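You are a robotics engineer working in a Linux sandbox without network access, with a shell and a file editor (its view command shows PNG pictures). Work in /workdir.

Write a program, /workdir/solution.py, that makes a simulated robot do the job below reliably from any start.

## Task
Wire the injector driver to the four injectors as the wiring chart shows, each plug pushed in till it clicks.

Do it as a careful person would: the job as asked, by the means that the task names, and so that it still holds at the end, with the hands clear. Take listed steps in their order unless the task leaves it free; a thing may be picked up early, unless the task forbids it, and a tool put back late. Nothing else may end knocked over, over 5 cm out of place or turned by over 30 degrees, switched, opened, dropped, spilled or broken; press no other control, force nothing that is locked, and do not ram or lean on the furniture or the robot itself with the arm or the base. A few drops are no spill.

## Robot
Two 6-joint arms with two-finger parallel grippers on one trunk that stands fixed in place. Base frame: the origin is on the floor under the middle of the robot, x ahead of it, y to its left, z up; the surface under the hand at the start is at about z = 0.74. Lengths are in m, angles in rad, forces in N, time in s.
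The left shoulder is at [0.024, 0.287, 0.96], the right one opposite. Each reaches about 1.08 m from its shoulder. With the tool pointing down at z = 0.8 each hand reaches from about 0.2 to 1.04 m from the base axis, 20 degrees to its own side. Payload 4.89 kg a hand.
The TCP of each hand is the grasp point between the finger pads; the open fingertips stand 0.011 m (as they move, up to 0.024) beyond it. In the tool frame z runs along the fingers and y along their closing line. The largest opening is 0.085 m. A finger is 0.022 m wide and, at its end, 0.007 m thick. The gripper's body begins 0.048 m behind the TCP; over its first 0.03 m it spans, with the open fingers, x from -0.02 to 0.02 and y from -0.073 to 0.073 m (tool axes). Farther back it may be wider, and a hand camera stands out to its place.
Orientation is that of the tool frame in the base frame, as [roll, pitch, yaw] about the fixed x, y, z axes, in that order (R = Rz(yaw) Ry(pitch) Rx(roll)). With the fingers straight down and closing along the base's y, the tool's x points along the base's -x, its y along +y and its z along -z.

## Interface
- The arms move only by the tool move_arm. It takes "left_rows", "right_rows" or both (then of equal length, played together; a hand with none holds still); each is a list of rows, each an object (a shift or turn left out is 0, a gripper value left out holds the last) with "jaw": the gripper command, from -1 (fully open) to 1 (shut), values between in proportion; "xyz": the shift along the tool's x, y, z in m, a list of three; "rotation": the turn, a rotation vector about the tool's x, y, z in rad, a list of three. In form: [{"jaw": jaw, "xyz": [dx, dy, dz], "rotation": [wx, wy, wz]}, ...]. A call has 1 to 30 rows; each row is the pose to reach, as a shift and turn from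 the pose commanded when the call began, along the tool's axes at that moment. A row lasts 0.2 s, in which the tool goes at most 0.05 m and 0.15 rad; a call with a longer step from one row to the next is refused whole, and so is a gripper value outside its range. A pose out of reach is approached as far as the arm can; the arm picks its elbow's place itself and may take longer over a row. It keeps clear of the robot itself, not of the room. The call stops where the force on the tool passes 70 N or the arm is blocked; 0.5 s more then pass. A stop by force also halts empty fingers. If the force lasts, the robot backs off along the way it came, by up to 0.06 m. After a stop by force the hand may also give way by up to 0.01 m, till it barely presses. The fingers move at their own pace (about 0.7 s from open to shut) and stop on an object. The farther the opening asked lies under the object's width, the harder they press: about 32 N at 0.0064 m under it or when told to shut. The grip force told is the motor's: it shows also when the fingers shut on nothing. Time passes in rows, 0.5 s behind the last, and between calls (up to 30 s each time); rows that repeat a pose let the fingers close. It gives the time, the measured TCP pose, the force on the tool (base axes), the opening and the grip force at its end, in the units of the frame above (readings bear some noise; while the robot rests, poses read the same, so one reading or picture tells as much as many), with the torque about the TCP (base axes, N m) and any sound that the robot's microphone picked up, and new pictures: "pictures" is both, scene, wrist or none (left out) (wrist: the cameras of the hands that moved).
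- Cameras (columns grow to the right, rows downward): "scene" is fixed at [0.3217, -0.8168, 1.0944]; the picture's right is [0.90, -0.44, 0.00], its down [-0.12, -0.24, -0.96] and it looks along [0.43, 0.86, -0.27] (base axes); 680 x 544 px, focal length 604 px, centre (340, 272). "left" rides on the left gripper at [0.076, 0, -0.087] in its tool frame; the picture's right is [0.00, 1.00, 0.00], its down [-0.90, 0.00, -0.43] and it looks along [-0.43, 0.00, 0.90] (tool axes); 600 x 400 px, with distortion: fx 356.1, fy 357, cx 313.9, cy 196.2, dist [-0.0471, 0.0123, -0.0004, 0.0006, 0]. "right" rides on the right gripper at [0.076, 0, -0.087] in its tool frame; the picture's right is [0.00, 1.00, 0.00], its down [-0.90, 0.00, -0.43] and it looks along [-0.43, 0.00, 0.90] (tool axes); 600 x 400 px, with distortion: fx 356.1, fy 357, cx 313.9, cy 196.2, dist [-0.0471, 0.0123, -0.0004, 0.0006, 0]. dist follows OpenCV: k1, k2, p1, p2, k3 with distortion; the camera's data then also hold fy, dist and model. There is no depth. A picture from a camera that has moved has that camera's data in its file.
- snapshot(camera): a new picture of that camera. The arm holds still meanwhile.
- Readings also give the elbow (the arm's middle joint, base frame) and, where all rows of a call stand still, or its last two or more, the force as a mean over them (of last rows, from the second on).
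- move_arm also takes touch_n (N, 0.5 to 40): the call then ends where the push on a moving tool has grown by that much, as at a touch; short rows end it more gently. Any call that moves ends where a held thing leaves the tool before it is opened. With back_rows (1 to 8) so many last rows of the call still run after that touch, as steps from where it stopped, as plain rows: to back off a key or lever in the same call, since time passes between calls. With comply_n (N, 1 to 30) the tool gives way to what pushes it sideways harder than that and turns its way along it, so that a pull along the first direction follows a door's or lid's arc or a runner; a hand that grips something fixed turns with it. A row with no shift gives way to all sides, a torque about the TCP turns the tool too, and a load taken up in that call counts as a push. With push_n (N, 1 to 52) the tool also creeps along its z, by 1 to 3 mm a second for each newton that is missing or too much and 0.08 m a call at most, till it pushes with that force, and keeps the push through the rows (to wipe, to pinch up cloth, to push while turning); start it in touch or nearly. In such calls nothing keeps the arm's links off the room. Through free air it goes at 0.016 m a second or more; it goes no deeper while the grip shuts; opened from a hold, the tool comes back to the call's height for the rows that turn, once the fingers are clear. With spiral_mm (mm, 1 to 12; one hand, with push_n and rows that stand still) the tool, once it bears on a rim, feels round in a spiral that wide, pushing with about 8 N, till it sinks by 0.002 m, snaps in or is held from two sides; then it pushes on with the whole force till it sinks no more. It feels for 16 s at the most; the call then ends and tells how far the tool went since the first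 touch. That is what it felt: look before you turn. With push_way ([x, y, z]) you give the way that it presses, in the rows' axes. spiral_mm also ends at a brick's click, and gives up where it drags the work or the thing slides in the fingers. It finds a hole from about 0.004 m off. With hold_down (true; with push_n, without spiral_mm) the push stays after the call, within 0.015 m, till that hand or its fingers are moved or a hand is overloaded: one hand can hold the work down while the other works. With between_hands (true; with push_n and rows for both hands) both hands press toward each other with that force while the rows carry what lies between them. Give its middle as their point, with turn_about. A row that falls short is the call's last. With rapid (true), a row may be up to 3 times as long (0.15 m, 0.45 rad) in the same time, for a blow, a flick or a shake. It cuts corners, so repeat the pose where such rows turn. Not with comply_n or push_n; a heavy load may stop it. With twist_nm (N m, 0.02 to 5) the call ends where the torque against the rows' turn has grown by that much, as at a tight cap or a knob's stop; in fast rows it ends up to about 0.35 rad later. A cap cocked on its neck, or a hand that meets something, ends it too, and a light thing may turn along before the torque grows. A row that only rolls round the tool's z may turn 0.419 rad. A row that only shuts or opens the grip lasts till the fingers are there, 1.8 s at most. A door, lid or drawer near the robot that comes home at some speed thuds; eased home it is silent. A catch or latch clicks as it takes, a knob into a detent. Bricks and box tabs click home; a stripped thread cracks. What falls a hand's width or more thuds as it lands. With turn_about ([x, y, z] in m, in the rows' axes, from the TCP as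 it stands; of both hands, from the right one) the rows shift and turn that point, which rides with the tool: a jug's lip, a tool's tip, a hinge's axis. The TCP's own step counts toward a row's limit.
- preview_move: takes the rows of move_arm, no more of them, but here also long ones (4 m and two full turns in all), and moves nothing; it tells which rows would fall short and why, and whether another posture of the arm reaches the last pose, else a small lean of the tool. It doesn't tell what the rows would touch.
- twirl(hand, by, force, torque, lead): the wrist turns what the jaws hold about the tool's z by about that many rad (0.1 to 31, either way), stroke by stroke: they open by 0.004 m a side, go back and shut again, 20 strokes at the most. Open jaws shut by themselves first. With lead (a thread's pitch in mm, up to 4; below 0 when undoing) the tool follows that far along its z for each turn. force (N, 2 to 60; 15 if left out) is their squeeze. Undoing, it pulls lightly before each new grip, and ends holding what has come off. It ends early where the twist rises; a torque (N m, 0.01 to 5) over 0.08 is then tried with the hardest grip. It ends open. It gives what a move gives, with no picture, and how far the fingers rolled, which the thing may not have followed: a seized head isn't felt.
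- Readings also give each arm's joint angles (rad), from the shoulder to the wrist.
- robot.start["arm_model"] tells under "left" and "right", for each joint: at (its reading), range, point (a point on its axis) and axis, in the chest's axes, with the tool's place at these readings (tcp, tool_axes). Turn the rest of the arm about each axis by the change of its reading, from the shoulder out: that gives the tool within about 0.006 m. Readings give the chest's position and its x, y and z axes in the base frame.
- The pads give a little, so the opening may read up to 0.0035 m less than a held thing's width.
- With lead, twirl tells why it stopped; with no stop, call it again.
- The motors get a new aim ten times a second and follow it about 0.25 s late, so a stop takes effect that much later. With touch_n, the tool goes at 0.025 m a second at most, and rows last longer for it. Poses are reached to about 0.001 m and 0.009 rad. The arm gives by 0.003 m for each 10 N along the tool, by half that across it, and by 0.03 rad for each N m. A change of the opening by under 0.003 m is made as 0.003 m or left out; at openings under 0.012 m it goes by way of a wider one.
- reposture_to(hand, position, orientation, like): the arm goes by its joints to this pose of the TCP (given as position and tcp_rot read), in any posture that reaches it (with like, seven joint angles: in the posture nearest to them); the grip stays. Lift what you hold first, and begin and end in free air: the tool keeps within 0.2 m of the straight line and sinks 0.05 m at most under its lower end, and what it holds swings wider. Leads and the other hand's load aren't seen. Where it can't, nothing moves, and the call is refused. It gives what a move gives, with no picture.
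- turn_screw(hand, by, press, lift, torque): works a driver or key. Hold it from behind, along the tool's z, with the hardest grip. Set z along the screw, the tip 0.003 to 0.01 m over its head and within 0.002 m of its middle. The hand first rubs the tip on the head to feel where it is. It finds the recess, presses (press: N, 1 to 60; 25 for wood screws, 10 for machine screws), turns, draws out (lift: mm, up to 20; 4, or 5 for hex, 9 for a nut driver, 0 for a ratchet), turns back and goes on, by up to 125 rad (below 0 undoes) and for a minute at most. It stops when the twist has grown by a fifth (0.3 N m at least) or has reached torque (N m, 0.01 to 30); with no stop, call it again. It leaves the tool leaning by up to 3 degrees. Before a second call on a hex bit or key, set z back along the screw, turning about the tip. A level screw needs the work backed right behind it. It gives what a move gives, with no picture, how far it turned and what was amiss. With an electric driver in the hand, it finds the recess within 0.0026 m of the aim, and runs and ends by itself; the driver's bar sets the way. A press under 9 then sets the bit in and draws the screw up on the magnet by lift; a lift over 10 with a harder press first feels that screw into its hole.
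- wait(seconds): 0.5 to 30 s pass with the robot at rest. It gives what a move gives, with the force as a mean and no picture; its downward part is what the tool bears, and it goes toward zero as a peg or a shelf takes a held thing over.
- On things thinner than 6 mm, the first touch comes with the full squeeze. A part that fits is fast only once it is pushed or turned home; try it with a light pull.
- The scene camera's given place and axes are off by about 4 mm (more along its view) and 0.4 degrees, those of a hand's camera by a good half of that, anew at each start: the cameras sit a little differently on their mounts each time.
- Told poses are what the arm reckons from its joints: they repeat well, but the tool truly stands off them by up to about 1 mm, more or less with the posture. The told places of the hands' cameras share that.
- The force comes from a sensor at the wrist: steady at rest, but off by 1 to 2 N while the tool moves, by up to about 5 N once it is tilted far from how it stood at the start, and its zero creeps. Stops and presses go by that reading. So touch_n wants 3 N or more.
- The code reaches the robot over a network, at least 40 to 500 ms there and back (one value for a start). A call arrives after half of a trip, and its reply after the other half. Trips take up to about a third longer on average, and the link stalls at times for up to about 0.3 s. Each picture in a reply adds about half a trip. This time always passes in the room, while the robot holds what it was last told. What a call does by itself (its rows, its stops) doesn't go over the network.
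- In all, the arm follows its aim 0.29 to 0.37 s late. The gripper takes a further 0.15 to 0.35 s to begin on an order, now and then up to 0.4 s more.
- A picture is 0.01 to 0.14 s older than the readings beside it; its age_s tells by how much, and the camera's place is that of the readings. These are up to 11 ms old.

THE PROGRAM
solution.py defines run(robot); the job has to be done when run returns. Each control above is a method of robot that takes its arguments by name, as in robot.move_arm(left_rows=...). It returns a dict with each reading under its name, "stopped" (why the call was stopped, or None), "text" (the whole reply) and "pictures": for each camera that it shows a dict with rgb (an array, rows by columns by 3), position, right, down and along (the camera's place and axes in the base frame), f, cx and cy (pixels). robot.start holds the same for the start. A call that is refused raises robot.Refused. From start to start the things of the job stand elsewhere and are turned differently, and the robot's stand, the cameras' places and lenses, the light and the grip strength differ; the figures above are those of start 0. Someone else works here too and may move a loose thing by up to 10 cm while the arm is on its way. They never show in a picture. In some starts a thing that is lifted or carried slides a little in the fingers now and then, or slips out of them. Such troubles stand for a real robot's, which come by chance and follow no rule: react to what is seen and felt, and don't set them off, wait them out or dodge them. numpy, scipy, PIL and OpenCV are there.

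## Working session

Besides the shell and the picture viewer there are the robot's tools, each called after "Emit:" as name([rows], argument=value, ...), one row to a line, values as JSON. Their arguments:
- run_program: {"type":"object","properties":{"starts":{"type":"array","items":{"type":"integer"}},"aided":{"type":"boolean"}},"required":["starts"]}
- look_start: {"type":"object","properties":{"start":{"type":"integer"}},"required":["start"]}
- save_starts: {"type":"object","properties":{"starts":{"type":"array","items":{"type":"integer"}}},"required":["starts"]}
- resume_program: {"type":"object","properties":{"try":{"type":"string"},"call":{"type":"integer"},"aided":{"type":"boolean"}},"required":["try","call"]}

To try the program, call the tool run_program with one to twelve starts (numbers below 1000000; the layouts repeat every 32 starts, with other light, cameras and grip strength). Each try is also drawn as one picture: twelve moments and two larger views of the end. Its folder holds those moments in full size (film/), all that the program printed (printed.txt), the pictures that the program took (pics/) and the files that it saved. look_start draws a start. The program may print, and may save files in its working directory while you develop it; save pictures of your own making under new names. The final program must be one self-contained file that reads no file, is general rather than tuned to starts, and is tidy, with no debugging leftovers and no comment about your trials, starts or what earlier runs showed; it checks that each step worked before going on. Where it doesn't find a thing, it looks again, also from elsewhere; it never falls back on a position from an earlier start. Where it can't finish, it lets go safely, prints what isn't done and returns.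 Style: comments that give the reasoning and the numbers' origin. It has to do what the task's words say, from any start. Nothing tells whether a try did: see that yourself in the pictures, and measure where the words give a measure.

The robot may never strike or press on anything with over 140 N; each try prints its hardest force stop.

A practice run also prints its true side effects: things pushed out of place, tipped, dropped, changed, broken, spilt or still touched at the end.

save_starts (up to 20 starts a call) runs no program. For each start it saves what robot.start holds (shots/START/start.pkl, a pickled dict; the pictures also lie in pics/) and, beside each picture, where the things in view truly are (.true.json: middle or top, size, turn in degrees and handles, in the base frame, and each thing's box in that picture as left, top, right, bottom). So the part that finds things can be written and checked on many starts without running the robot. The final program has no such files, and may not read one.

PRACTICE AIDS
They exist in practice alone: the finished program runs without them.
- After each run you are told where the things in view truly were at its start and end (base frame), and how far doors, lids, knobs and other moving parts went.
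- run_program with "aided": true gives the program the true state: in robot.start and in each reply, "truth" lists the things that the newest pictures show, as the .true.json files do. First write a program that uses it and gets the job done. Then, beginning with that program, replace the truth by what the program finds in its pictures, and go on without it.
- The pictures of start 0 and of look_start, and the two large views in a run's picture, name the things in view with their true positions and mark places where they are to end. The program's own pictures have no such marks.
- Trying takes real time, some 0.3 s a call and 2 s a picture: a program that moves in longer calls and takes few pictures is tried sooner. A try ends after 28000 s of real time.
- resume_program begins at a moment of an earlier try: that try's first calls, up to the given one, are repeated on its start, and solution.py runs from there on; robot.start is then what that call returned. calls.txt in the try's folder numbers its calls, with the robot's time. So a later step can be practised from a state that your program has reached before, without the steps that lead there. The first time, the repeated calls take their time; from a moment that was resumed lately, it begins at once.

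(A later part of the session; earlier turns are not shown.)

```bash
cd /workdir; cat src/e_site.py src/f_layout.py src/m_motion.py
```

```text
# ---------------------------------------------------------------- the work place

LEAD_LENGTH = 0.515         # between the middles of a lead's plugs when it lies straight
PAD_HALF, PAD_THICKNESS = 0.011, 0.008

# Boxes (back, half width, top) behind each row's face: the housing or rail, and its bolted foot.
FIXTURES = {ROUND: [(0.1, 0.104, 0.08), (0.1, 0.125, 0.012)],
            SQUARE: [(0.07, 0.107, 0.049), (0.07, 0.095, 0.142), (0.07, 0.13, 0.012)]}


def tip_reach(opening):
    """How far the fingertips stand beyond the TCP. They swing on links 57.5 mm long, from the
    11 mm told for the open hand to the 24 mm told as the most."""
    return np.sqrt(0.0575 ** 2 - (opening / 2 - 0.0057) ** 2) - 0.0333


@cache
def gripper_hull(opening):
    """Points all over the outside of the fingers, knuckles, wrist and camera (tool frame)."""
    tip, pad = tip_reach(opening), opening / 2 + PAD_THICKNESS
    edge = np.array([(PAD_HALF, pad, tip), (PAD_HALF, pad, tip - 0.018), (0.014, pad + 0.012, tip - 0.038),
                     (0.02, pad + 0.023, tip - 0.05), (0.02, 0.066, -0.07)])
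    edge = np.linspace(edge[:-1], edge[1:], 8).reshape(-1, 3)
    wrist = [ring(z, radius)[::2, ::-1] for z, radius in np.linspace((-0.07, 0.04), (-0.16, 0.046), 7)]
    camera = grid([0.06, 0.08, 0.1], [-0.02, 0.02], [-0.12, -0.1, -0.08])
    return np.vstack([edge * signs for signs in grid([-1, 1], [-1, 1], [1])] + wrist + [camera])


def clearance(points, boxes):
    """The least distance of the points from the boxes, each a frame and two corners."""
    return min((np.linalg.norm(frame.local(points) - frame.local(points).clip(low, high), axis=1).min()
                for frame, low, high in boxes), default=1)


class Site:
    """The fixed things. The frame lies on the bench, midway between the outermost sockets; its x
    points into their faces."""

    def __init__(self, rows):
        self.rows, self.wiring = rows, None
        self.bench = np.mean([row.p[2] - kind.height for kind, row in rows.items()])
        middle = (socket_poses(ROUND, rows[ROUND])[0].p + socket_poses(SQUARE, rows[SQUARE])[-1].p) / 2
        self.frame = level([*middle[:2], self.bench], np.mean([row.heading for row in rows.values()]))
        self.boxes = [(row, [0, -half, -1], [back, half, top - kind.height])
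                      for kind, row in rows.items() for back, half, top in FIXTURES[kind]]
        self.boxes.append((self.frame, [0.1, -1, 0], [1, 1, 1]))       # the chart stands back there

    def socket(self, colour, kind):
        return socket_poses(kind, self.rows[kind])[self.wiring[colour][kind]]

    def seat(self, colour, kind, out=0.0):
        """The pose of a plug that is home, or that far short of it."""
        return self.socket(colour, kind) * Pose(-(BODY + out) * X)

    def plug_boxes(self, ends):
        """The room that plugs take in their sockets, with the stiff first piece of their leads."""
        return [(self.socket(*end), [-0.07, -0.009, -0.009], [0, 0.009, 0.009]) for end in ends]

    @cached_property
    def bows(self):
        """The ground plan of each lead once it is wired. It is stiff, so it leaves both sockets
        straight and stands out in half an ellipse; its sag takes a twentieth of its length."""
        bows, angles = {}, np.linspace(0, np.pi, 25)[:, None]
        for colour in COLOURS:
            first, last = (self.seat(colour, kind).p[:2] for kind in KINDS)
            across = (first + last) / 2 + np.cos(angles) * (first - last) / 2
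            curves = across - np.arange(0, 0.3, 0.002)[:, None, None] * np.sin(angles) * self.frame.R[:2, 0]
            lengths = np.linalg.norm(np.diff(curves, axis=1), axis=2).sum(1)
            bows[colour] = np.float32(curves[abs(lengths - 0.97 * LEAD_LENGTH).argmin()])
        return bows

    def outside_bows(self, point, colours):
        """How far outside the bows of these leads a point lies; negative inside one."""
        return min((-cv2.pointPolygonTest(self.bows[colour], (point[0], point[1]), True) for colour in colours), default=1)


# ---------------------------------------------------------------- how the leads lie

def times_over(view, upper, lower):
    """How often the view shows one lead lying over another: it cuts that one's picture in two."""
    def pieces(mask):
        return ndimage.label(cv2.dilate(mask, np.ones((3, 3))), np.ones((3, 3)))[0]

    apart, joined = pieces(view.mask[lower]), pieces(view.mask[lower] + view.mask[upper])
    large = (np.bincount(apart.ravel()) > 150)[apart] & (apart > 0)
    return len(np.unique(apart[large])) - len(np.unique(joined[large]))


class Layout:
    """What views of the bench show of the loose ends, each a colour and a kind."""

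    def __init__(self, site, ends):
        self.site, self.ends = site, ends
        self.colours = [colour for colour in COLOURS if any((colour, kind) in ends for kind in KINDS)]
        self.views = []
        self.spots = {colour: [] for colour in self.colours}    # each spot: the sightings of one plug
        self.plugs = {}                                         # by colour and kind
        self.over = dict.fromkeys(itertools.permutations(self.colours, 2), 0)

    def add(self, view):
        self.views.append(view)
        for pair in self.over:
            self.over[pair] += times_over(view, *pair)
        for colour, spots in self.spots.items():
            seats = [self.site.seat(colour, kind).p for kind in KINDS if (colour, kind) not in self.ends]
            for fits in find_plugs(view, colour, self.site.bench):
                place = fits[ROUND].pose.p
                if any(np.linalg.norm(view.on_plane(view.project(place), seat) - seat) < 0.015 for seat in seats):
                    continue
                same = [spot for spot in spots if np.linalg.norm(spot[0][ROUND].pose.p - place) < 0.015]
                if same:
                    same[0].append(fits)
                else:
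                    spots.append([fits])
            self.plugs[colour] = self.tell_apart(spots, [kind for kind in KINDS if (colour, kind) in self.ends])

    @staticmethod
    def tell_apart(spots, kinds):
        """Which spot is which end: by the fit of its outline, and by whether it shows a latch."""
        def best(spot, kind):
            return min((fits[kind] for fits in spot), key=lambda plug: plug.misfit)

        def merit(spot, kind):
            if spot is None:
                return 0
            latch = np.mean([bool(latch_seen(fits[SQUARE])) for fits in spot])
            return 2 - best(spot, kind).misfit + 0.1 * len(spot) + 0.3 * (latch if kind is SQUARE else 1 - latch)

        choice = max(itertools.permutations(spots + [None] * len(kinds), len(kinds)),
                     key=lambda choice: sum(map(merit, choice, kinds)))
        return {kind: best(spot, kind) for spot, kind in zip(choice, kinds) if spot}

    def lacks(self, colour):
        return any((colour, kind) in self.ends and kind not in self.plugs[colour] for kind in KINDS)

    def boxes(self, colours):
        return [plug.box for colour in colours for plug in self.plugs[colour].values()]

    @cached_property
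    def traces(self):
        traces = {}
        for colour in self.colours:
            points = [np.zeros((0, 3))]
            for view in self.views:
                pixels = np.argwhere(cv2.erode(view.mask[colour], np.ones((3, 3))))[:, ::-1]
                if len(pixels):
                    points.append(view.on_plane(pixels, (self.site.bench + LEAD_RADIUS) * Z))
            traces[colour] = cKDTree(np.unique(np.round(np.vstack(points)[:, :2] / 0.002), axis=0) * 0.002)
        return traces

    def gap(self, points, colours):
        """How far each point is from the nearest lead of these colours, seen from above."""
        return np.min([self.traces[colour].query(points[..., :2], distance_upper_bound=0.06)[0] for colour in colours]
                      + [np.full(points.shape[:-1], 0.06)], 0)


def leads_at(view, points, colours):
    pixels = view.project(points)
    return sum((sample(view.mask[colour], pixels) for colour in colours), np.zeros(len(points))) > 0.5


# ---------------------------------------------------------------- the arms

FULL_OPEN = 0.085


class Arms:
    """Moves the hands to poses in the base frame and keeps their latest readings and pictures."""

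    def __init__(self, robot):
        self.robot, self.reply = robot, robot.start
        self.aim = {hand: self.pose(hand) for hand in HANDS}    # rows count from the commanded pose
        self.mount = {hand: NOMINAL_MOUNT for hand in HANDS}
        self.white = {hand: (1, 1, 1) for hand in HANDS}
        self.adrift = set()
        self.heard = ""

    def pose(self, hand):
        axes = Rotation.from_euler("xyz", self.reply[hand + "_tcp_rot"]).as_matrix()
        return Pose(self.reply[hand + "_position"], axes)

    def force(self, hand):
        return np.array(self.reply.get(hand + "_mean force", self.reply[hand + "_contact_force"]))

    def opening(self, hand):
        return self.reply[hand + "_gripper_width"]

    def look(self, hand):
        picture = self.robot.snapshot(camera=hand)["pictures"][hand]
        return View(picture, self.pose(hand) * self.mount[hand], self.white[hand])

    def move(self, goals, step=0.04, opening=None, rest=0, **options):
        """Take each hand of goals through its pose or its list of poses, in step with the other.
        step is the longest shift in a row, opening (by hand) sets the fingers, and rest is a
        number of still rows at the end. Tells whether the move ran to its end."""
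        paths = {hand: [self.aim[hand]] + (goal if isinstance(goal, list) else [goal])
                 for hand, goal in goals.items()}
        poses = {hand: [] for hand in goals}
        for leg in range(1, max(map(len, paths.values()))):
            starts = {hand: path[min(leg, len(path)) - 1] for hand, path in paths.items()}
            steps = {hand: starts[hand].step_to(path[min(leg, len(path) - 1)]) for hand, path in paths.items()}
            count = 1 + int(max(max(np.linalg.norm(s[:3]) / step, np.linalg.norm(s[3:]) / 0.14)
                                for s in steps.values()))
            for hand in goals:
                poses[hand] += [starts[hand].nudged(steps[hand] * k / count) for k in range(1, count + 1)]
        for hand in goals:
            poses[hand] += poses[hand][-1:] * rest
        while any(poses.values()):
            if not self.play({hand: some[:30] for hand, some in poses.items()}, opening or {}, options):
                return False
            poses = {hand: some[30:] for hand, some in poses.items()}
        return True

    def rows(self, hand, poses):
        steps = [self.aim[hand].step_to(pose) for pose in poses]
        return [{"xyz": step[:3].tolist(), "rotation": step[3:].tolist()} for step in steps]

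    def play(self, poses, opening, options):
        rows = {hand + "_rows": self.rows(hand, some) for hand, some in poses.items()}
        for hand, width in opening.items():
            rows[hand + "_rows"][0]["jaw"] = float(np.clip(1 - 2 * width / FULL_OPEN, -1, 1))
        self.reply = self.robot.move_arm(**rows, **options)
        self.heard += "".join(line for line in self.reply["text"].splitlines() if line.startswith("heard"))
        done = not self.reply["stopped"] and "out of reach" not in self.reply["text"]
        for hand, some in poses.items():
            # After a stop the robot counts its rows from near where it stood. Just where shows
            # at the end of the next move through free air.
            self.aim[hand] = some[-1] if done and hand not in self.adrift else self.pose(hand)
        self.adrift = self.adrift - set(poses) if done else self.adrift | set(poses)
        return done

    def hold(self, opening):
        """Stand still while the fingers go to these openings."""
        return self.move({hand: self.aim[hand] for hand in opening}, opening=opening, rest=2)

    def reaches(self, hand, poses):
        return "fall short" not in self.robot.preview_move(**{hand + "_rows": self.rows(hand, poses)})["text"]
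```

```bash
cd /workdir; cat src/n_work.py
```

```text
# ---------------------------------------------------------------- the job

class Setback(Exception):
    """A step didn't work."""


ENDS = list(itertools.product(COLOURS, KINDS))
SIDE = {ROUND: 1, SQUARE: -1}       # where each end belongs, along the site's y
MATE = {ROUND: SQUARE, SQUARE: ROUND}
TRAVEL = 0.2                        # height of the TCP over the bench that clears the injectors
HOVER = 0.06                        # from here the hand's camera has the plug in mid-picture


def others(colour):
    return [other for other in COLOURS if other != colour]


@dataclass
class Grip:
    """A way to take a plug that lies on the bench."""
    width: float        # of the plug between the pads
    depth: float        # how far the fingertips reach past its axis
    pitch: float
    yaw: float = 0.0    # of the tool against the plug; at 0 the camera is over the lead
    back: float = 0.0   # from the middle of the body to the middle of the pads

    @property
    def opening(self):
        return self.width + 0.008

    def tool(self, plug):
        axes = tool_axes(plug.heading + self.yaw, self.pitch)
        return Pose(level(plug.p, plug.heading + self.yaw)(-self.back * X) + axes[:, 2] * (self.depth - tip_reach(self.width)), axes)

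    def room(self, plug, boxes):
        """The gripper's least distance from the boxes on its way in."""
        hull = gripper_hull(self.opening)
        return clearance(self.tool(plug)(np.vstack([hull - short * Z for short in (0, HOVER / 2, HOVER)])), boxes)


def side_grip(kind, pitch, tips=0.001):
    """The firm grip, with the lowest corner of the fingertips this high over the bench. The pads
    sit a little back, so that the hand stays off the socket's face when the plug is home."""
    return Grip(kind.width, (PLUG_RADIUS - tips - PAD_HALF * np.sin(pitch)) / np.cos(pitch), pitch, back=0.003)


def end_grip(pitch, yaw, short=0.0):
    """A pinch on the two ends of the body, above the nose and the boot. It is good enough to shift
    a plug, and needs no room beside it."""
    return Grip(2 * BODY, -0.0045, pitch, yaw, short)


def boot_grip(pitch):
    """For shifting a plug whose body lies too close to something."""
    return replace(side_grip(ROUND, pitch), width=0.009, back=BODY + PAD_HALF + 0.002)


def sweep(plug):
    """Points beside a plug where a lead would come under the fingers of the side grip."""
    aside = np.linspace(0.01, 0.019, 5)
    return level(plug.p, plug.heading)(grid(np.linspace(-0.014, 0.008, 7), np.r_[aside, -aside], [LEAD_RADIUS - PLUG_RADIUS]))


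class Job:
    def __init__(self, robot):
        self.arms = Arms(robot)
        self.site = None
        self.pitch = {}                         # by end: how the tool must lean to reach its socket
        self.plugged = set()                    # ends
        self.held = {}                          # by kind: the plug's pose in the tool frame
        self.drags = dict.fromkeys(ENDS, 0)
        self.balked = set()                     # ends that couldn't be taken where they lie

    # ------------------------------------------------------------ looking

    def look_from(self, goals):
        self.arms.move(goals, rest=1, opening=dict.fromkeys(goals, FULL_OPEN))
        return {hand: self.arms.look(hand) for hand in goals}

    def viewpoint(self, place, pitch):
        return camera_at(self.site.frame(place), self.site.frame.heading, pitch * DEG)

    def survey(self):
        arms = self.arms
        first = self.look_from({'left':camera_at([0.50,0.10,1.05],0,32*DEG),'right':camera_at([0.50,-0.22,1.08],0,35*DEG)})
        rows = {kind: find_row(first[kind.hand], kind) for kind in KINDS}
        self.site = Site(rows)
        views = self.look_from({kind.hand: self.viewpoint([-0.26, 0.2 * SIDE[kind], 0.3], -10) for kind in KINDS})
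        for hand, view in views.items():
            arms.mount[hand], quality = calibrate_mount(view.picture, arms.opening(hand))
            bench = np.median(view.rgb[100:300, 200:420].reshape(-1, 3), 0)
            arms.white[hand] = bench / bench[1] / BENCH_COLOUR
            print("  mount", hand, quality)
            first[hand].camera = first[hand].camera * NOMINAL_MOUNT.inverse() * arms.mount[hand]
        rows = {kind: find_row(first[kind.hand], kind) for kind in KINDS}
        close = [self.look_from({k.hand: camera_at(rows[k]([-back, 0, up]), rows[k].heading, pitch * DEG) for k in KINDS})
                 for back, up, pitch in ((0.13, 0.17, 15), (0.17, 0.08, 42))]
        rows = {k: refine_row([v[k.hand] for v in close], k, rows[k]) for k in KINDS}
        self.site = Site(rows)
        for k in KINDS: print('  ROW',k.name,rows[k].p.round(4).tolist(),round(rows[k].heading,4))
        arms.move({"left": self.viewpoint([-0.2, 0.3, 0.36], -10), "right": self.viewpoint([-0.08, -0.05, 0.3], 45)}, rest=1)
        self.site.wiring = read_chart(arms.look("right"))
        self.withdraw(KINDS)
        for colour, kind in ENDS:
            # 15 mm to spare, and room to lift the fingers off the plug.
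            place, heading = self.site.socket(colour, kind)([0, 0, 0.05]), rows[kind].heading
            self.pitch[colour, kind] = next((pitch for pitch in np.arange(0, 30, 5) * DEG if arms.reaches(
                kind.hand, [Pose(place, tool_axes(heading, pitch))])), 30 * DEG)
        print("  pitch", [round(p / DEG) for p in self.pitch.values()])

    def overview(self):
        layout = Layout(self.site, set(ENDS) - self.plugged)
        for count, (ahead, aside, pitch) in enumerate([(-0.12, 0.18, -8), (-0.24, 0.18, -8), (-0.1, 0.36, 5), (-0.24, 0.42, -8), (-0.36, 0.13, 15)]):
            if count < 2 or any(map(layout.lacks, layout.colours)):
                for view in self.look_from({kind.hand: self.viewpoint([ahead, aside * SIDE[kind], 0.36], pitch) for kind in KINDS}).values():
                    layout.add(view)
        print("  over", {k: v for k, v in layout.over.items() if v})
        for c in layout.colours: print("  lies", c, *["%s %s %d q%.2f %s" % (k.name, (self.site.frame.local(p.pose.p)[:2] * 1e3).round(), p.pose.heading / DEG, p.quality, latch_seen(p)) for k, p in layout.plugs[c].items()])
        return layout

    def inspect(self):
        """Look at the plugs that should be home. Gives how far out those stand that aren't."""
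        rows = self.site.rows
        views = self.look_from({k.hand: camera_at(rows[k]([-0.1, 0, 0.2]), rows[k].heading, 5 * DEG) for k in KINDS})
        for colour, kind in sorted(self.plugged, key=ENDS.index):
            seat = self.site.seat(colour, kind)
            plug = fit_plug(views[kind.hand], colour, kind, seat, np.array([0.005, 0.001, 0.0005, 0.01, 0.02, 0.02]), (10, 5, 3, 2))
            print("  seated", colour, kind.name, round(plug.quality, 2), (seat.step_to(plug.pose)[:3] * 1e3).round(1))
            if plug.quality < 0.4:
                self.plugged.remove((colour, kind))

    # ------------------------------------------------------------ handling

    def withdraw(self, kinds):
        """Draw the hands back along their fingers, then up and out of each other's way."""
        paths = {}
        for kind in kinds:
            clear = self.arms.aim[kind.hand] * Pose(-0.03 * Z)
            x, y, z = self.site.frame.local(clear.p)
            paths[kind.hand] = [clear, Pose(self.site.frame([min(x, -0.06), y, max(z, TRAVEL)]), clear.R),
                                self.viewpoint([-0.16, 0.34 * SIDE[kind], 0.36], 0)]
        self.arms.move(paths)

    def reach(self, plugs, grips):
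        """Bring the open fingers round the plugs. Each is sighted again from close above."""
        arms = self.arms

        def tools(short=0.0):
            return {kind.hand: grips[kind].tool(plug.pose) * Pose(-short * Z) for kind, plug in plugs.items()}

        if len(plugs) == 1:
            (kind, plug), = plugs.items()
            aside = max(0.34, 0.36 - SIDE[kind] * self.site.frame.local(plug.pose.p)[1])
            arms.move({k.hand: self.viewpoint([-0.2, aside * SIDE[k], 0.36], 0) for k in KINDS if k is not kind})
        if not arms.move({hand: [pose.moved((self.site.bench + TRAVEL - pose.p[2]) * Z), pose] for hand, pose in tools(HOVER).items()},
                         step=0.03, opening={kind.hand: grips[kind].opening for kind in plugs}, rest=2):
            self.balked |= {plug.end for plug in plugs.values()}
            raise Setback("the hand can't get over the plug")
        for kind, plug in plugs.items():
            view = arms.look(kind.hand)
            lying = level([*plug.pose.p[:2], self.site.bench + PLUG_RADIUS], plug.pose.heading)
            plugs[kind] = plug = fit_plug(view, plug.colour, kind, lying, LYING, (8, 4, 2))
            crowd = leads_at(view, sweep(plug.pose), others(plug.colour)).mean()
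            print("  hover", plug.colour, kind.name, round(plug.quality, 2), (lying.step_to(plug.pose) * 1e3).round(1), "crowd %.2f" % crowd)
            if plug.quality < 0.45:
                raise Setback("the plug isn't where it was")
            if crowd > 0.02 and grips[kind] == self.firm_grip(plug):
                if kind is SQUARE:      # its flat sides hold in a grip that stays above the other lead
                    grips[kind] = side_grip(kind, grips[kind].pitch, 2 * LEAD_RADIUS + 0.0004)
                elif self.drags[plug.end] < 2:
                    self.balked.add(plug.end)
                    raise Setback("another lead lies against the plug")
        arms.move(tools(0.025), step=0.015)
        for kind, plug in plugs.items():
            goal = tools()[kind.hand]
            arms.move({kind.hand: goal}, touch_n=8)
            if np.linalg.norm(arms.pose(kind.hand).p - goal.p) > 0.003:
                self.balked.add(plug.end)
                raise Setback("something is in the fingers' way")

    def sight_held(self, colour, kind):
        view = self.arms.look(kind.hand)
        tool = self.arms.pose(kind.hand)
        plug = fit_plug(view, colour, kind, tool * self.held[kind], np.array([0.002, 0.0003, 0.0004, 0.01, 0.03, 0.01]), (10, 5, 3, 2))
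        print("  held", colour, kind.name, round(plug.quality, 2), (self.held[kind].step_to(tool.inverse() * plug.pose) * 1e3).round(1), latch_seen(plug), "was", (self.held[kind].p * 1e3).round(1).tolist(), "grip", self.arms.reply[kind.hand + "_grasp_force"])
        self.held[kind] = tool.inverse() * plug.pose
        return view

    def check_hold(self):
        lost = [kind for kind in self.held if abs(self.arms.opening(kind.hand) - kind.width) > 0.003]
        for kind in lost:
            del self.held[kind]
        if lost:
            raise Setback(f"the {lost[0].name} plug isn't properly in the fingers")

    def firm_grip(self, plug):
        return side_grip(plug.kind, self.pitch[plug.end])

    def take(self, plugs):
        arms = self.arms
        grips = {kind: self.firm_grip(plug) for kind, plug in plugs.items()}
        self.reach(plugs, grips)
        arms.hold({kind.hand: 0 for kind in plugs})
        missed = {plug.end for kind, plug in plugs.items() if abs(arms.opening(kind.hand) - kind.width) > 0.0015}
        if missed:
            self.balked |= missed
            raise Setback("the fingers didn't close on the plug alone")
        for kind, plug in plugs.items():
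            self.held[kind] = Pose(arms.pose(kind.hand).local(plug.pose.p) * [1, 0, 1], tool_axes(0, grips[kind].pitch).T)

    def bring(self, goals, step=0.025, **options):
        """Move the held plugs to these poses."""
        done = self.arms.move({kind.hand: pose * self.held[kind].inverse() for kind, pose in goals.items()}, step, **options)
        self.check_hold()
        if not done:
            raise Setback("the move was stopped")

    def where(self, kind):
        return self.arms.pose(kind.hand) * self.held[kind]

    def carry_both(self, colour):
        """Lift a whole lead and bring its plugs before their rows. It is held nearly taut, so that
        it doesn't sweep the bench, and goes out from under the wired leads and back over them."""
        frame = self.site.frame

        def taut(ends, height):
            middle, way = (ends[ROUND] + ends[SQUARE]) / 2, unit(ends[ROUND] - ends[SQUARE])
            return {kind: frame * level([*(middle + SIDE[kind] * way * (LEAD_LENGTH - 0.01) / 2), height],
                                        np.arctan2(*SIDE[kind] * way[::-1])) for kind in KINDS}

        ends = {kind: np.minimum(frame.local(self.where(kind).p)[:2], [-0.09, 1]) for kind in KINDS}
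        inward = 0.003 * unit(self.where(SQUARE).p - self.where(ROUND).p)
        self.bring({kind: self.where(kind).moved(0.03 * Z + SIDE[kind] * inward) for kind in KINDS}, 0.015)
        self.bring(taut(ends, 0.07))
        front = min([-0.12] + [frame.local(np.c_[self.site.bows[c], np.zeros(25)])[:, 0].min() - 0.04 for c, _ in self.plugged])
        ends = {kind: np.array([front, SIDE[kind]]) for kind in KINDS}
        self.bring(taut(ends, 0.07))
        self.bring(taut(ends, 0.17))
        across = frame.local(self.site.socket(colour, SQUARE).p)[1]
        self.bring({SQUARE: frame * level([-0.08, across, 0.17], 0), ROUND: frame * level([-0.08, across + 0.34, 0.15], 0)})

    def carry_one(self, colour, kind):
        frame = self.site.frame
        here, there = self.where(kind), self.site.seat(colour, kind, 0.07)
        inward = unit((self.site.seat(colour, ROUND if kind is SQUARE else SQUARE, 0.1).p - here.p) * [1, 1, 0])
        self.bring({kind: here.moved(0.03 * Z + 0.004 * inward)})
        self.bring({kind: here.moved((kind.height + 0.04) * Z + 0.03 * inward)})

    def insert(self, colour, kind):
        arms, site, hand = self.arms, self.site, kind.hand
        socket = site.socket(colour, kind)
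        self.bring({kind: site.seat(colour, kind, 0.06).moved(0.04 * Z)})
        self.bring({kind: site.seat(colour, kind, NOSE + 0.012)}, 0.015, rest=2)
        idle = arms.force(hand)
        view = self.sight_held(colour, kind)
        pixel, score = match_socket(view, kind, socket, half=0.0065)
        seen = view.on_plane(pixel, socket.p, socket.R[:, 0])[0]
        print("  socket", round(score, 2), (socket.local(seen) * 1e3).round(1))
        arms.heard = ""
        for aside, up in np.array([(0, 0), (0, -1), (0, 1), (0, -2), (0, 2), (1, 0), (-1, 0)]) * 0.0015:
            seat = site.seat(colour, kind) * Pose([0, aside, up])
            self.bring({kind: seat * Pose(-(NOSE + 0.004) * X)})
            for ahead in np.arange(-0.007, 0.014, 0.002):
                self.bring({kind: seat * Pose(ahead * X)}, 0.003, rest=2)
                push, out = (idle - arms.force(hand)) @ socket.R[:, 0], -seat.local(self.where(kind).p)[0]
                if "snap" in arms.heard or push > (12 if out > 0.0065 else 24):
                    break
            print("  in", (site.seat(colour, kind).step_to(self.where(kind)) * 1e3).round(1), "%.0f" % push, arms.heard)
            if "snap" in arms.heard:
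                break
            self.bring({kind: seat * Pose(-(NOSE + 0.004) * X)}, 0.005)
        else:
            raise Setback("no click")
        home = self.where(kind)
        self.bring({kind: Pose(home.p, seat.R) * Pose(-0.0012 * X)}, rest=2)
        print("  tug", (home.step_to(self.where(kind))[:3] * 1e3).round(1), (arms.force(hand) - idle).round(1), "true", (arms.pose(hand).local(site.seat(colour, kind).p) * 1e3).round(1).tolist())
        arms.hold({hand: kind.width + 0.012})
        del self.held[kind]
        self.plugged.add((colour, kind))
        self.withdraw([kind])

    def wire(self, colour, plugs):
        self.take(plugs)
        if len(plugs) == 2:
            self.carry_both(colour)
        else:
            self.carry_one(colour, *plugs)
        for kind in KINDS:
            if kind in plugs:
                self.insert(colour, kind)

    def let_go(self):
        """Put down what is held, on its own side of the bench, and take the hands away."""
        arms, frame = self.arms, self.site.frame
        free = [kind for kind in KINDS if kind not in self.held]
        if free:
            arms.hold({kind.hand: max(0.028, arms.opening(kind.hand) + 0.004) for kind in free})
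            self.withdraw(free)
        for kind in list(self.held):
            tool, held = arms.aim[kind.hand], self.held.pop(kind)
            x, y, z = frame.local(tool(held.p))
            down = frame * level([-0.16, 0.25 * SIDE[kind], PLUG_RADIUS + 0.005], SIDE[kind] * np.pi / 2) * held.inverse()
            arms.move({kind.hand: [tool.moved(frame.R @ [min(0, -0.1 - x), 0, 0]), down.moved(max(z, 0.04) * Z), down.moved(0.03 * Z)]}, 0.025)
            arms.move({kind.hand: down}, touch_n=6)
            arms.hold({kind.hand: 0.035})
            self.withdraw([kind])

    def drag(self, plug, grip, goal):
        """Slide a plug over the bench. Leads in its way are pushed along, so no new crossing comes about."""
        arms, kind, hand = self.arms, plug.kind, plug.kind.hand
        print("drag", plug.colour, kind.name, "yaw %d pitch %d" % (grip.yaw / DEG, grip.pitch / DEG), (self.site.frame.local(plug.pose.p)[:2] * 1e3).round(), "to", (self.site.frame.local(goal.p)[:2] * 1e3).round())
        self.drags[plug.end] += 1
        self.balked.discard(plug.end)
        self.reach({kind: plug}, {kind: grip})
        arms.hold({hand: 0})
        if abs(arms.opening(hand) - grip.width) > 0.004:
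            raise Setback("the fingers didn't close on the plug alone")
        if not arms.move({hand: [arms.aim[hand].moved(0.016 * Z), grip.tool(goal).moved(0.016 * Z), grip.tool(goal).moved(0.001 * Z)]}, touch_n=8):
            print("  drag stopped")
        arms.hold({hand: grip.opening})
        self.withdraw([kind])

    # ------------------------------------------------------------ planning

    def has_room(self, plug, pose, wired):
        """Whether the hand could take the plug in this pose, once these leads are wired."""
        boxes = self.site.boxes + self.site.plug_boxes(self.plugged | set(itertools.product(wired, KINDS)))
        heading = wrap(pose.heading - self.site.frame.heading)
        return -60 * DEG < SIDE[plug.kind] * heading < 140 * DEG and self.firm_grip(plug).room(pose, boxes) > 0.004

    def awkward(self, plug, layout, wired):
        """Whether the plug has to be shifted to be taken after these leads."""
        later = [colour for colour in others(plug.colour) if colour not in wired]
        hemmed_in = (self.firm_grip(plug).room(plug.pose, layout.boxes(later)) < 0.001
                     or plug.kind is ROUND and layout.gap(sweep(plug.pose), later).min() < 0.002
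                     or self.site.outside_bows(plug.pose.p, wired) < 0.025)
        return plug.end in self.balked or not self.has_room(plug, plug.pose, wired) or hemmed_in and not self.drags[plug.end]

    def loose_grip(self, plug, layout):
        """The best grip to shift a plug by; None if the hand has no room."""
        fixed = self.site.boxes + self.site.plug_boxes(self.plugged)
        loose = layout.boxes(colour for colour in layout.colours if colour != plug.colour)
        grips = [end_grip(pitch * DEG, yaw * DEG, short) for short in (0, 0.007) for pitch in (10, 20, 30, 0, -15, 40) for yaw in (-90, 90)]
        grips += [boot_grip(pitch * DEG) for pitch in (0, 15, 30)]
        return next((grip for grip in grips
                     if abs(wrap(plug.pose.heading + grip.yaw - self.site.frame.heading)) < 120 * DEG
                     and grip.room(plug.pose, fixed) > 0.003 and grip.room(plug.pose, loose) > 0.001), None)

    def free_place(self, plug, layout, wired, around):
        """Where to shift a plug, and at what cost (as a length): not far, clear of the leads around
        it, and so that neither end of its lead will lie under a wired one."""
        site, side, start = self.site, SIDE[plug.kind], plug.pose.p
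        places = site.frame(grid(np.arange(-0.24, -0.075, 0.01), side * np.arange(0.08, 0.4, 0.015), [PLUG_RADIUS]))
        paths = np.linspace(start, places, 40)
        way = np.linalg.norm(places - start, axis=1)
        cost = way + (way < 0.015) + 20 * (0.03 - layout.gap(places, around)).clip(0)
        cost += 20 * (0.02 - layout.gap(places - 0.03 * side * site.frame.R[:, 1], around)).clip(0)
        for colour in around:       # to cross a lead that lies on top elsewhere would twist the two
            cost += (layout.gap(paths, [colour]).min(0) < 0.004) * (0.4 if layout.over[colour, plug.colour] else 0.06)
            for other in layout.plugs[colour].values():
                cost += 10 * (0.04 - np.linalg.norm(places - other.pose.p, axis=1)).clip(0)
        ends = [places]
        mate = layout.plugs[plug.colour].get(MATE[plug.kind])
        if mate:
            span = np.linalg.norm(mate.pose.p - places, axis=1)
            ends.append(places + (mate.pose.p - places) * (LEAD_LENGTH / span).clip(0, 1)[:, None])
            cost += (LEAD_LENGTH - 0.01 - span).clip(0) + (span - LEAD_LENGTH).clip(0)
        else:
            span = np.linalg.norm(site.seat(plug.colour, MATE[plug.kind]).p - places, axis=1)
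            cost += 50 * (span - 0.88 * LEAD_LENGTH).clip(0)
        cost += 10 * sum((0.04 - np.array([site.outside_bows(p, wired) for p in end])).clip(0) for end in ends)
        for i in cost.argsort():
            pose = level(places[i], site.frame.heading + side * np.pi / 2)
            if self.has_room(plug, pose.moved(0.008 * site.frame.R[:, 0]), wired):
                break
        return cost[i], pose

    def plan(self, layout):
        """The lead to wire next, and the plugs to shift before that, with their new places. Upper
        leads go before those under them; among such orders the one with the least shifting wins."""
        done = [colour for colour in COLOURS if colour not in layout.colours]
        awkward, free_place = cache(self.awkward), cache(self.free_place)

        def weigh(order):
            cost, shifts = 0, []
            for i, colour in enumerate(order):
                wired, later = frozenset([*done, *order[:i]]), order[i + 1:]
                cost += sum(layout.over[upper, colour] for upper in later)
                cost += 10 * len(later) if layout.lacks(colour) else 3 * i * (len(layout.plugs[colour]) == 1)
                for plug in layout.plugs[colour].values():
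                    if awkward(plug, layout, wired):
                        # It can wait for its own turn, unless a bow would keep the hand from it.
                        due = next(k for k in range(i + 1) if k == i
                                   or self.site.outside_bows(plug.pose.p, [order[k]]) < 0.02 + plug.kind.height / 2)
                        length, place = free_place(plug, layout, wired, frozenset(order[due:]) - {colour})
                        cost += 0.05 + length
                        shifts += [(plug, place)] * (due == 0)
            return cost, order, shifts

        cost, order, shifts = min(map(weigh, itertools.permutations(layout.colours)), key=lambda plan: plan[0])
        print("  order", order, round(cost, 2), len(shifts))
        return order[0], shifts

    def next_step(self):
        layout = self.overview()
        colour, shifts = self.plan(layout)
        for plug, place in shifts:
            grip = self.loose_grip(plug, layout)
            if grip and self.drags[plug.end] < 4:
                return self.drag(plug, grip, place)
            print("NOGRIP", plug.colour, plug.kind.name)
        if layout.lacks(colour) or any(plug.colour == colour for plug, _ in shifts):
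            raise RuntimeError("stuck " + colour)
        self.wire(colour, layout.plugs[colour])

    def work(self):
        self.survey()
        setbacks = 0
        while len(self.plugged) < len(ENDS) and setbacks < 6:
            try:
                self.next_step()
            except Setback as setback:
                print("SETBACK", setback)
                setbacks += 1
                self.let_go()
            if self.plugged:
                self.inspect()
        print("END", len(self.plugged), "setbacks", setbacks, "drags", sum(self.drags.values()))


def run(robot):
    try:
        Job(robot).work()
    except RuntimeError as e:
        print("GAVE UP", e)
```

```bash
cd /workdir; cat src/hooks.py; for f in dev/sm.sh dev/lg.sh dev/show.py dev/ed.py dev/lib.py; do echo "--- $f"; cat $f; done; ls dev runs; ls runs/013_start2; dev/lg.sh 013_start2
```

```text
# ---------------------------------------------------------------- DEV HOOKS
import pickle as _pk, inspect as _insp, time as _time
_LOG=[]
def _caller():
    return '/'.join(f.function for f in _insp.stack(0)[2:6][::-1] if f.function not in('move','hold','play','<dictcomp>','<listcomp>','run','_run','<module>'))
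_look0=Arms.look; _play0=Arms.play
def _look(self,hand):
    v=_look0(self,hand); p=dict(v.picture); p['rgb']=cv2.imencode('.png',np.asarray(p['rgb']))[1].tobytes(); t=self.pose(hand)
    v.n=len(_LOG)
    _LOG.append(dict(n=len(_LOG),hand=hand,pic=p,tool=(t.p,t.R),mount=(self.mount[hand].p,self.mount[hand].R),white=self.white[hand],opening=self.opening(hand),tag=_caller(),truth=self.reply.get('truth'),clock=self.reply['clock']))
    _C[0]+=1
    print('  #%d [view %d %s %s]'%(_C[0],v.n,hand,_LOG[-1]['tag'].split('/')[-1])); return v
_C=[0]
def _play(self,poses,opening,options):
    r=_play0(self,poses,opening,options); R=self.reply; _C[0]+=1
    ex=[l for l in R['text'].split('\n') if not l.startswith(('clock','left_','right_','chest','left joints','right joints'))]
    s='  #%d t%.0f %s'%(_C[0],R['clock'],_caller().split('/')[-1])
    for h in poses:
        t=self.pose(h); s+=' | %s %s e%s a%.0f F%s w%.1f'%(h[0],(t.p*1e3).round(1).tolist(),((t.p-poses[h][-1].p)*1e3).round(1).tolist(),1e3*np.linalg.norm(t.step_to(poses[h][-1])[3:]),self.force(h).round(1).tolist(),self.opening(h)*1e3)
    print(s.replace(', ',' '),*(['!!']+[e[:150] for e in ex] if ex else [])); return r
Arms.look=_look; Arms.play=_play
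_run0=run
import builtins as _b, traceback as _tb
_OUT=[]
def print(*a): _OUT.append(' '.join(map(str,a)))
def run(robot):
    t=_time.process_time()
    try: _run0(robot)
    except Exception:
        print('CRASH',_tb.format_exc())
    finally:
        _pk.dump(_LOG,open('views.pkl','wb')); open('log.txt','w').write('\n'.join(_OUT)+'\n')
        _b.print('\n'.join([l for l in _OUT if not l.startswith(' ')][-1:])[-200:],'| cpu %.0f'%(_time.process_time()-t))
--- dev/sm.sh
#!/bin/bash
for d in $(ls -dv /workdir/runs/$1_start*); do echo "== $(basename $d) $(grep 'pitch \[' $d/log.txt | tr -d ' ') $(grep -o 'grip [0-9.]*' $d/log.txt | head -1) misses $(grep '^  in ' $d/log.txt | grep -vc snap)"; grep '^[a-zA-Z]\|!! [^h]\|heard: [^s]' $d/log.txt | sed 's/|.*!!/!!/' | tr -s ' ' | cut -c1-130 | head -${2:-12}; done
--- dev/lg.sh
#!/bin/bash
grep -v '^  #\|seated\|socket\|mount\|ROW\|  tug\|  over\|  lies' /workdir/runs/$1/log.txt | tr -s ' ' | cut -c1-${2:-150}
--- dev/show.py
from lib import *
V=views(sys.argv[1]); idx=[int(a) for a in sys.argv[2].split(',')]; sc=float(sys.argv[3]) if len(sys.argv)>3 else 1
n=int(sys.argv[4]) if len(sys.argv)>4 else (2 if sc>=.9 else 3)
save('a',mont([lab(cv2.resize(V[i].raw,None,fx=sc,fy=sc,interpolation=cv2.INTER_AREA),f'{V[i].n} {V[i].hand[0]}') for i in idx],min(n,len(idx))))
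--- dev/ed.py
import re
class F:
    def __init__(s,p): s.p='/workdir/src/'+p; s.t=open(s.p).read()
    def rep(s,a,b):
        assert s.t.count(a)==1,(s.t.count(a),a); s.t=s.t.replace(a,b); s.w()
    def span(s,a,b,new):
        i=s.t.index(a); j=s.t.index(b,i+1); s.t=s.t[:i]+new+s.t[j:]; s.w()
    def fn(s,new):
        "replace the def with the same name and indentation"
        m=re.search(r'^( *)def (\w+)\(',new,re.M); ind,name=m.groups()
        i=re.search(r'^%sdef %s\('%(ind,name),s.t,re.M).start()
        n=re.compile(r'^ {0,%d}\S'%len(ind),re.M).search(s.t,s.t.index('\n',i)); j=n.start() if n else len(s.t)
        tail=s.t[i:j][len(s.t[i:j].rstrip('\n')):]
        s.t=s.t[:i]+new.strip('\n')+tail+s.t[j:]; s.w()
    def w(s): open(s.p,'w').write(s.t)
--- dev/lib.py
from mont import *
import time
np.set_printoptions(suppress=True,linewidth=160)
for _f in sorted(glob.glob('/workdir/src/[a-r]_*.py')): exec(compile(open(_f).read(),_f,'exec'))
def views(run):
    out=[]
    for d in pickle.load(open(glob.glob(f'/workdir/runs/{run}')[0]+'/views.pkl','rb')):
        p=dict(d['pic']); p['rgb']=cv2.imdecode(np.frombuffer(p['rgb'],np.uint8),1)
        v=View(p,Pose(*d['tool'])*Pose(*d['mount']),d['white']); v.d=d; v.tool=Pose(*d['tool']); v.n=d['n']; v.tag=d['tag']; v.hand=d['hand']; v.raw=p['rgb']; out.append(v)
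    return out
def truth(s):
    T={}
    for c in ['scene','left','right']:
        for t in json.load(open(f'/workdir/shots/{s%32}/pics/000_{c}.true.json'))['things']: T[t['name']]=t
    return T
def wb(v,v0=None):
    b=np.median(np.float32((v0 or v).picture['rgb'])[20:200,150:450].reshape(-1,3),0); w=b/b[1]/BENCH_COLOUR
    u=View(v.picture,v.camera,w); return u
def drawplug(im,v,pl,Zm=1,col=(255,0,255)):
    for sh in(BODY_SHAPE[pl.kind],BOOT_SHAPE):
        px=outline(v,sh,pl.pose)[1]; cv2.polylines(im,[np.int32(((px+.5)*Zm-.5)*16)],True,col,1,cv2.LINE_AA,4)
import re
def site_of(run):
    log=open(glob.glob(f'/workdir/runs/{run}')[0]+'/log.txt').read()
    r={m[0]:level(eval(m[1]),float(m[2])) for m in re.findall(r'ROW (\w+) (\[.*\]) (\S+)',log)}
    site=Site({k:r[k.name] for k in KINDS}); site.wiring={c:{ROUND:i,SQUARE:j} for c,i,j in zip(COLOURS,range(4),(0,2,3,1))}; return site
dev:
F.pkl
base0.py
c0.pkl
ed.py
geo.py
lg.sh
lib.py
m1.py
m2.py
m3.py
m4.py
m5.py
mont.py
show.py
sm.sh
t1.py
t10.py
t2.py
t3.py
t4.py
t5.py
t6.py
t7.py
t8.py
t9.py

runs:
003_start0
004_start0
005_start0
006_start1
006_start10
006_start11
006_start12
006_start2
006_start3
006_start4
006_start5
006_start6
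006_start7
006_start8
006_start9
007_start7
007_start9
008_start7
008_start9
009_start0
010_start0
010_start1
010_start7
010_start9
011_start0
011_start1
011_start7
012_start0
013_start1
013_start2
013_start3
013_start4
013_start5
013_start6
calls.txt
film
film.png
log.txt
pics
printed.txt
solution.py
views.pkl
 pitch [0, 0, 0, 0, 0, 0, 0, 0]
 order ('yellow', 'blue', 'red', 'green') 0.15 0
 hover yellow square 0.96 [ 0.6 0.1 -0.4 -0.8 -3.1 -3.3] crowd 0.00
 hover yellow round 0.95 [-0.2 -0.8 -0.4 -0.4 27.5 -0.6] crowd 0.00
 held yellow square 0.82 [ 0.6 -0.2 -0.3 5.6 -10.6 -7.4] True was [-2.8, 0.0, 17.2] grip 22.4
 in [ 0.6 0.3 -0.6 4. 3.4 -3.5] 10 heard: snap
 held yellow round 0.72 [ 1. -0.3 0.2 -1.6 -13.9 -8.1] False was [-2.6, -0.0, 17.3] grip 22.4
 in [ 0.6 -0.4 -0.1 1.9 7.1 -3.3] 10 heard: snap
 order ('blue', 'red', 'green') 0.15 0
 hover blue square 0.92 [-0.6 -0.4 1. 1.4 19.9 2. ] crowd 0.00
 hover blue round 0.89 [ 0.3 -1. 0.7 -2.1 20.4 4.8] crowd 0.00
 held blue square 0.76 [ 0.2 -0.3 -0.3 8.5 3.9 -13. ] True was [-2.6, -0.0, 16.3] grip 22.9
 in [-0. 0. 0.6 -4.1 5.8 -0.1] 10 heard: snap
 held blue round 0.64 [-0.2 -0.1 -0. -0.9 -1.2 -4.4] False was [-2.4, 0.0, 17.2] grip 22.3
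 in [ 0.1 -0.1 0.5 0.6 3.8 0.4] 10 heard: snap
 order ('red', 'green') 0.15 1
drag green round yaw -90 pitch 40 [-50. 216.] to [-80. 260.]
 hover green round 1.0 [ 0.3 0.5 0.4 -3. -8.4 12.1] crowd 0.00
SETBACK the fingers didn't close on the plug alone
 order ('red', 'green') 0.15 1
drag green round yaw -90 pitch 40 [-50. 216.] to [-80. 260.]
 hover green round 0.98 [ 0.2 0.9 0.7 -5.5 -15.1 28.9] crowd 0.00
SETBACK the fingers didn't close on the plug alone
 order ('red', 'green') 0.15 1
drag green round yaw -90 pitch 40 [-50. 216.] to [-80. 260.]
 hover green round 1.0 [ 0.6 0.8 0.7 -5. -14.9 26.6] crowd 0.00
SETBACK the fingers didn't close on the plug alone
 order ('red', 'green') 0.15 1
drag green round yaw -90 pitch 40 [-50. 216.] to [-80. 260.]
 hover green round 1.0 [ 0.2 0.3 0.5 -3.9 -8.8 20.6] crowd 0.00
SETBACK the fingers didn't close on the plug alone
 order ('red', 'green') 0.15 1
NOGRIP green round
 hover red square 0.93 [ 0.5 -0.3 -0.5 2.1 2. 2.9] crowd 0.00
 hover red round 0.96 [ 0.2 -0.9 -0.4 -0.6 25.4 -6.5] crowd 0.00
 held red square 0.84 [ 0.5 -0.2 -0.3 5.4 -11.1 -8.6] True was [-2.0, 0.0, 17.1] grip 22.7
 in [ 0.6 0.1 -0.3 -0.3 7.9 -0.7] 10 heard: snap
 held red round 0.66 [ 0.4 -0.1 0.1 -1. -14.6 -2.8] False was [-2.1, -0.0, 17.5] grip 22.5
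 in [ 0.3 -0. 0.2 2.6 10.4 -5.2] 11 heard: snap
 order ('green',) 0.15 1
NOGRIP green round
GAVE UP stuck green
```

```bash
cd /workdir; grep -n -A14 'drag green' runs/013_start2/log.txt | head -24 | cut -c1-200; grep 'lies\|over ' runs/013_start2/log.txt | head -12; grep -n 'view' runs/013_start2/log.txt | tr -s ' ' | awk '{printf "%s %s %s; ", $4,$5,$6}' | cut -c1-1400
```

```text
162:drag green round yaw -90 pitch 40 [-50. 216.] to [-80. 260.]
163-  #116 t164 reach | r [690.5 -309.5 1013.2] e[-0.1 0.5 0.1] a8 F[0.0 0.6 -0.4] w85.1
164-  #117 t167 reach | l [700.6 250.4 815.6] e[-0.1 0.2 -0.2] a4 F[-0.5 -0.2 -0.1] w34.1
165-  #118 [view 33 left reach]
166-  hover green round 1.0 [ 0.3  0.5  0.4 -3.  -8.4 12.1] crowd 0.00
167-  #119 t169 reach | l [722.4 249.4 789.2] e[-0.2 0.7 -0.1] a4 F[-1.1 0.0 -0.5] w34.1
168-  #120 t171 reach | l [739.0 248.1 770.2] e[0.3 0.1 0.0] a5 F[-1.2 -0.1 -0.5] w34.1
169-  #121 t172 drag | l [739.0 248.1 770.2] e[0.3 0.1 0.0] a5 F[-1.3 -0.4 -0.5] w0.0
170-SETBACK the fingers didn't close on the plug alone
171-  #122 t174 let_go | r [690.7 -309.9 1012.9] e[0.1 0.1 -0.2] a7 F[0.2 0.8 -0.3] w85.1 | l [739.0 248.1 770.3] e[0.3 0.1 0.1] a5 F[-1.3 -0.4 -0.5] w27.9
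172-  #123 t177 withdraw | r [731.2 -309.5 1012.6] e[0.6 0.5 -0.5] a5 F[0.1 0.3 -0.1] w85.1 | l [730.3 370.6 1012.9] e[0.2 0.6 -0.2] a5 F[-0.5 0.1 0.0] w27.9
173-  #124 t179 look_from | r [797.6 -110.2 986.9] e[-0.0 0.4 -0.9] a3 F[-0.1 -0.1 -0.5] w85.1 | l [797.1 180.4 905.4] e[-0.3 0.7 0.1] a6 F[-0.5 0.2 0.3] w85.1
174-  #125 [view 34 right look_from]
175-  #126 [view 35 left look_from]
176-  seated yellow square 0.89 [ 0.2  0.6 -0.2]
--
190:drag green round yaw -90 pitch 40 [-50. 216.] to [-80. 260.]
191-  #133 t187 reach | r [691.0 -310.3 1013.7] e[0.4 -0.3 0.6] a4 F[0.3 0.7 -0.4] w85.1
192-  #134 t190 reach | l [700.2 250.4 815.6] e[-0.1 0.3 -0.1] a1 F[-0.6 -0.2 -0.4] w33.7
193-  #135 [view 40 left reach]
194-  hover green round 0.98 [  0.2   0.9   0.7  -5.5 -15.1  28.9] crowd 0.00
195-  #136 t192 reach | l [721.4 247.6 789.8] e[-0.4 -0.2 0.2] a2 F[-1.3 -0.2 -0.4] w33.7
196-  #137 t194 reach | l [737.7 247.6 770.8] e[-0.2 0.3 0.4] a2 F[-0.8 -0.5 -0.8] w33.7
197-  #138 t195 drag | l [737.6 247.6 770.5] e[-0.3 0.3 0.1] a2 F[-1.2 -0.4 -0.6] w0.0
  over {('blue', 'red'): 3}
  lies red square [-137. -165.] -91 q1.00 True round [-168.  339.] 76 q0.97 False
  lies yellow square [-233. -160.] -87 q1.00 True round [-250.  356.] 91 q0.95 False
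  lies green square [ -80. -299.] -93 q0.94 True round [-51. 216.] 86 q1.00 False
  lies blue square [-147. -239.] -89 q1.00 True round [-113.  273.] 74 q0.96 False
  hover yellow square 0.96 [ 0.6  0.1 -0.4 -0.8 -3.1 -3.3] crowd 0.00
  hover yellow round 0.95 [-0.2 -0.8 -0.4 -0.4 27.5 -0.6] crowd 0.00
  over {('blue', 'red'): 3}
  lies red square [-137. -165.] -91 q1.00 True round [-168.  338.] 76 q0.94 False
  lies green square [ -80. -299.] -92 q0.94 True round [-50. 216.] 86 q0.99 False
  lies blue square [-147. -239.] -89 q1.00 True round [-113.  273.] 74 q0.97 False
  hover blue square 0.92 [-0.6 -0.4  1.   1.4 19.9  2. ] crowd 0.00
0 left look_from]; 1 right look_from]; 2 right look_from]; 3 left look_from]; 4 right look_from]; 5 left look_from]; 6 right look_from]; 7 left look_from]; 8 right survey]; 9 right look_from]; 10 left look_from]; 11 right look_from]; 12 left look_from]; 13 right reach]; 14 left reach]; 15 right sight_held]; 16 left sight_held]; 17 right look_from]; 18 left look_from]; 19 right look_from]; 20 left look_from]; 21 right look_from]; 22 left look_from]; 23 right reach]; 24 left reach]; 25 right sight_held]; 26 left sight_held]; 27 right look_from]; 28 left look_from]; 29 right look_from]; 30 left look_from]; 31 right look_from]; 32 left look_from]; 33 left reach]; 34 right look_from]; 35 left look_from]; 36 right look_from]; 37 left look_from]; 38 right look_from]; 39 left look_from]; 40 left reach]; 41 right look_from]; 42 left look_from]; 43 right look_from]; 44 left look_from]; 45 right look_from]; 46 left look_from]; 47 left reach]; 48 right look_from]; 49 left look_from]; 50 right look_from]; 51 left look_from]; 52 right look_from]; 53 left look_from]; 54 left reach]; 55 right look_from]; 56 left look_from]; 57 right look_from]; 58 left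 look_from]; 59 right look_from]; 60 left look_from]; 61 right reach]; 62 left reach]; 63 right sight_held]; 64 left sight_held]; 65 right look_from]; 66 left look_from]; 67 right look_from]; 68 left look_from]; 69 right look_from]; 70 left look_
```

```bash
cd /workdir/dev; python show.py 013_start2 10,33 0.9
```

```text
(no output)
```

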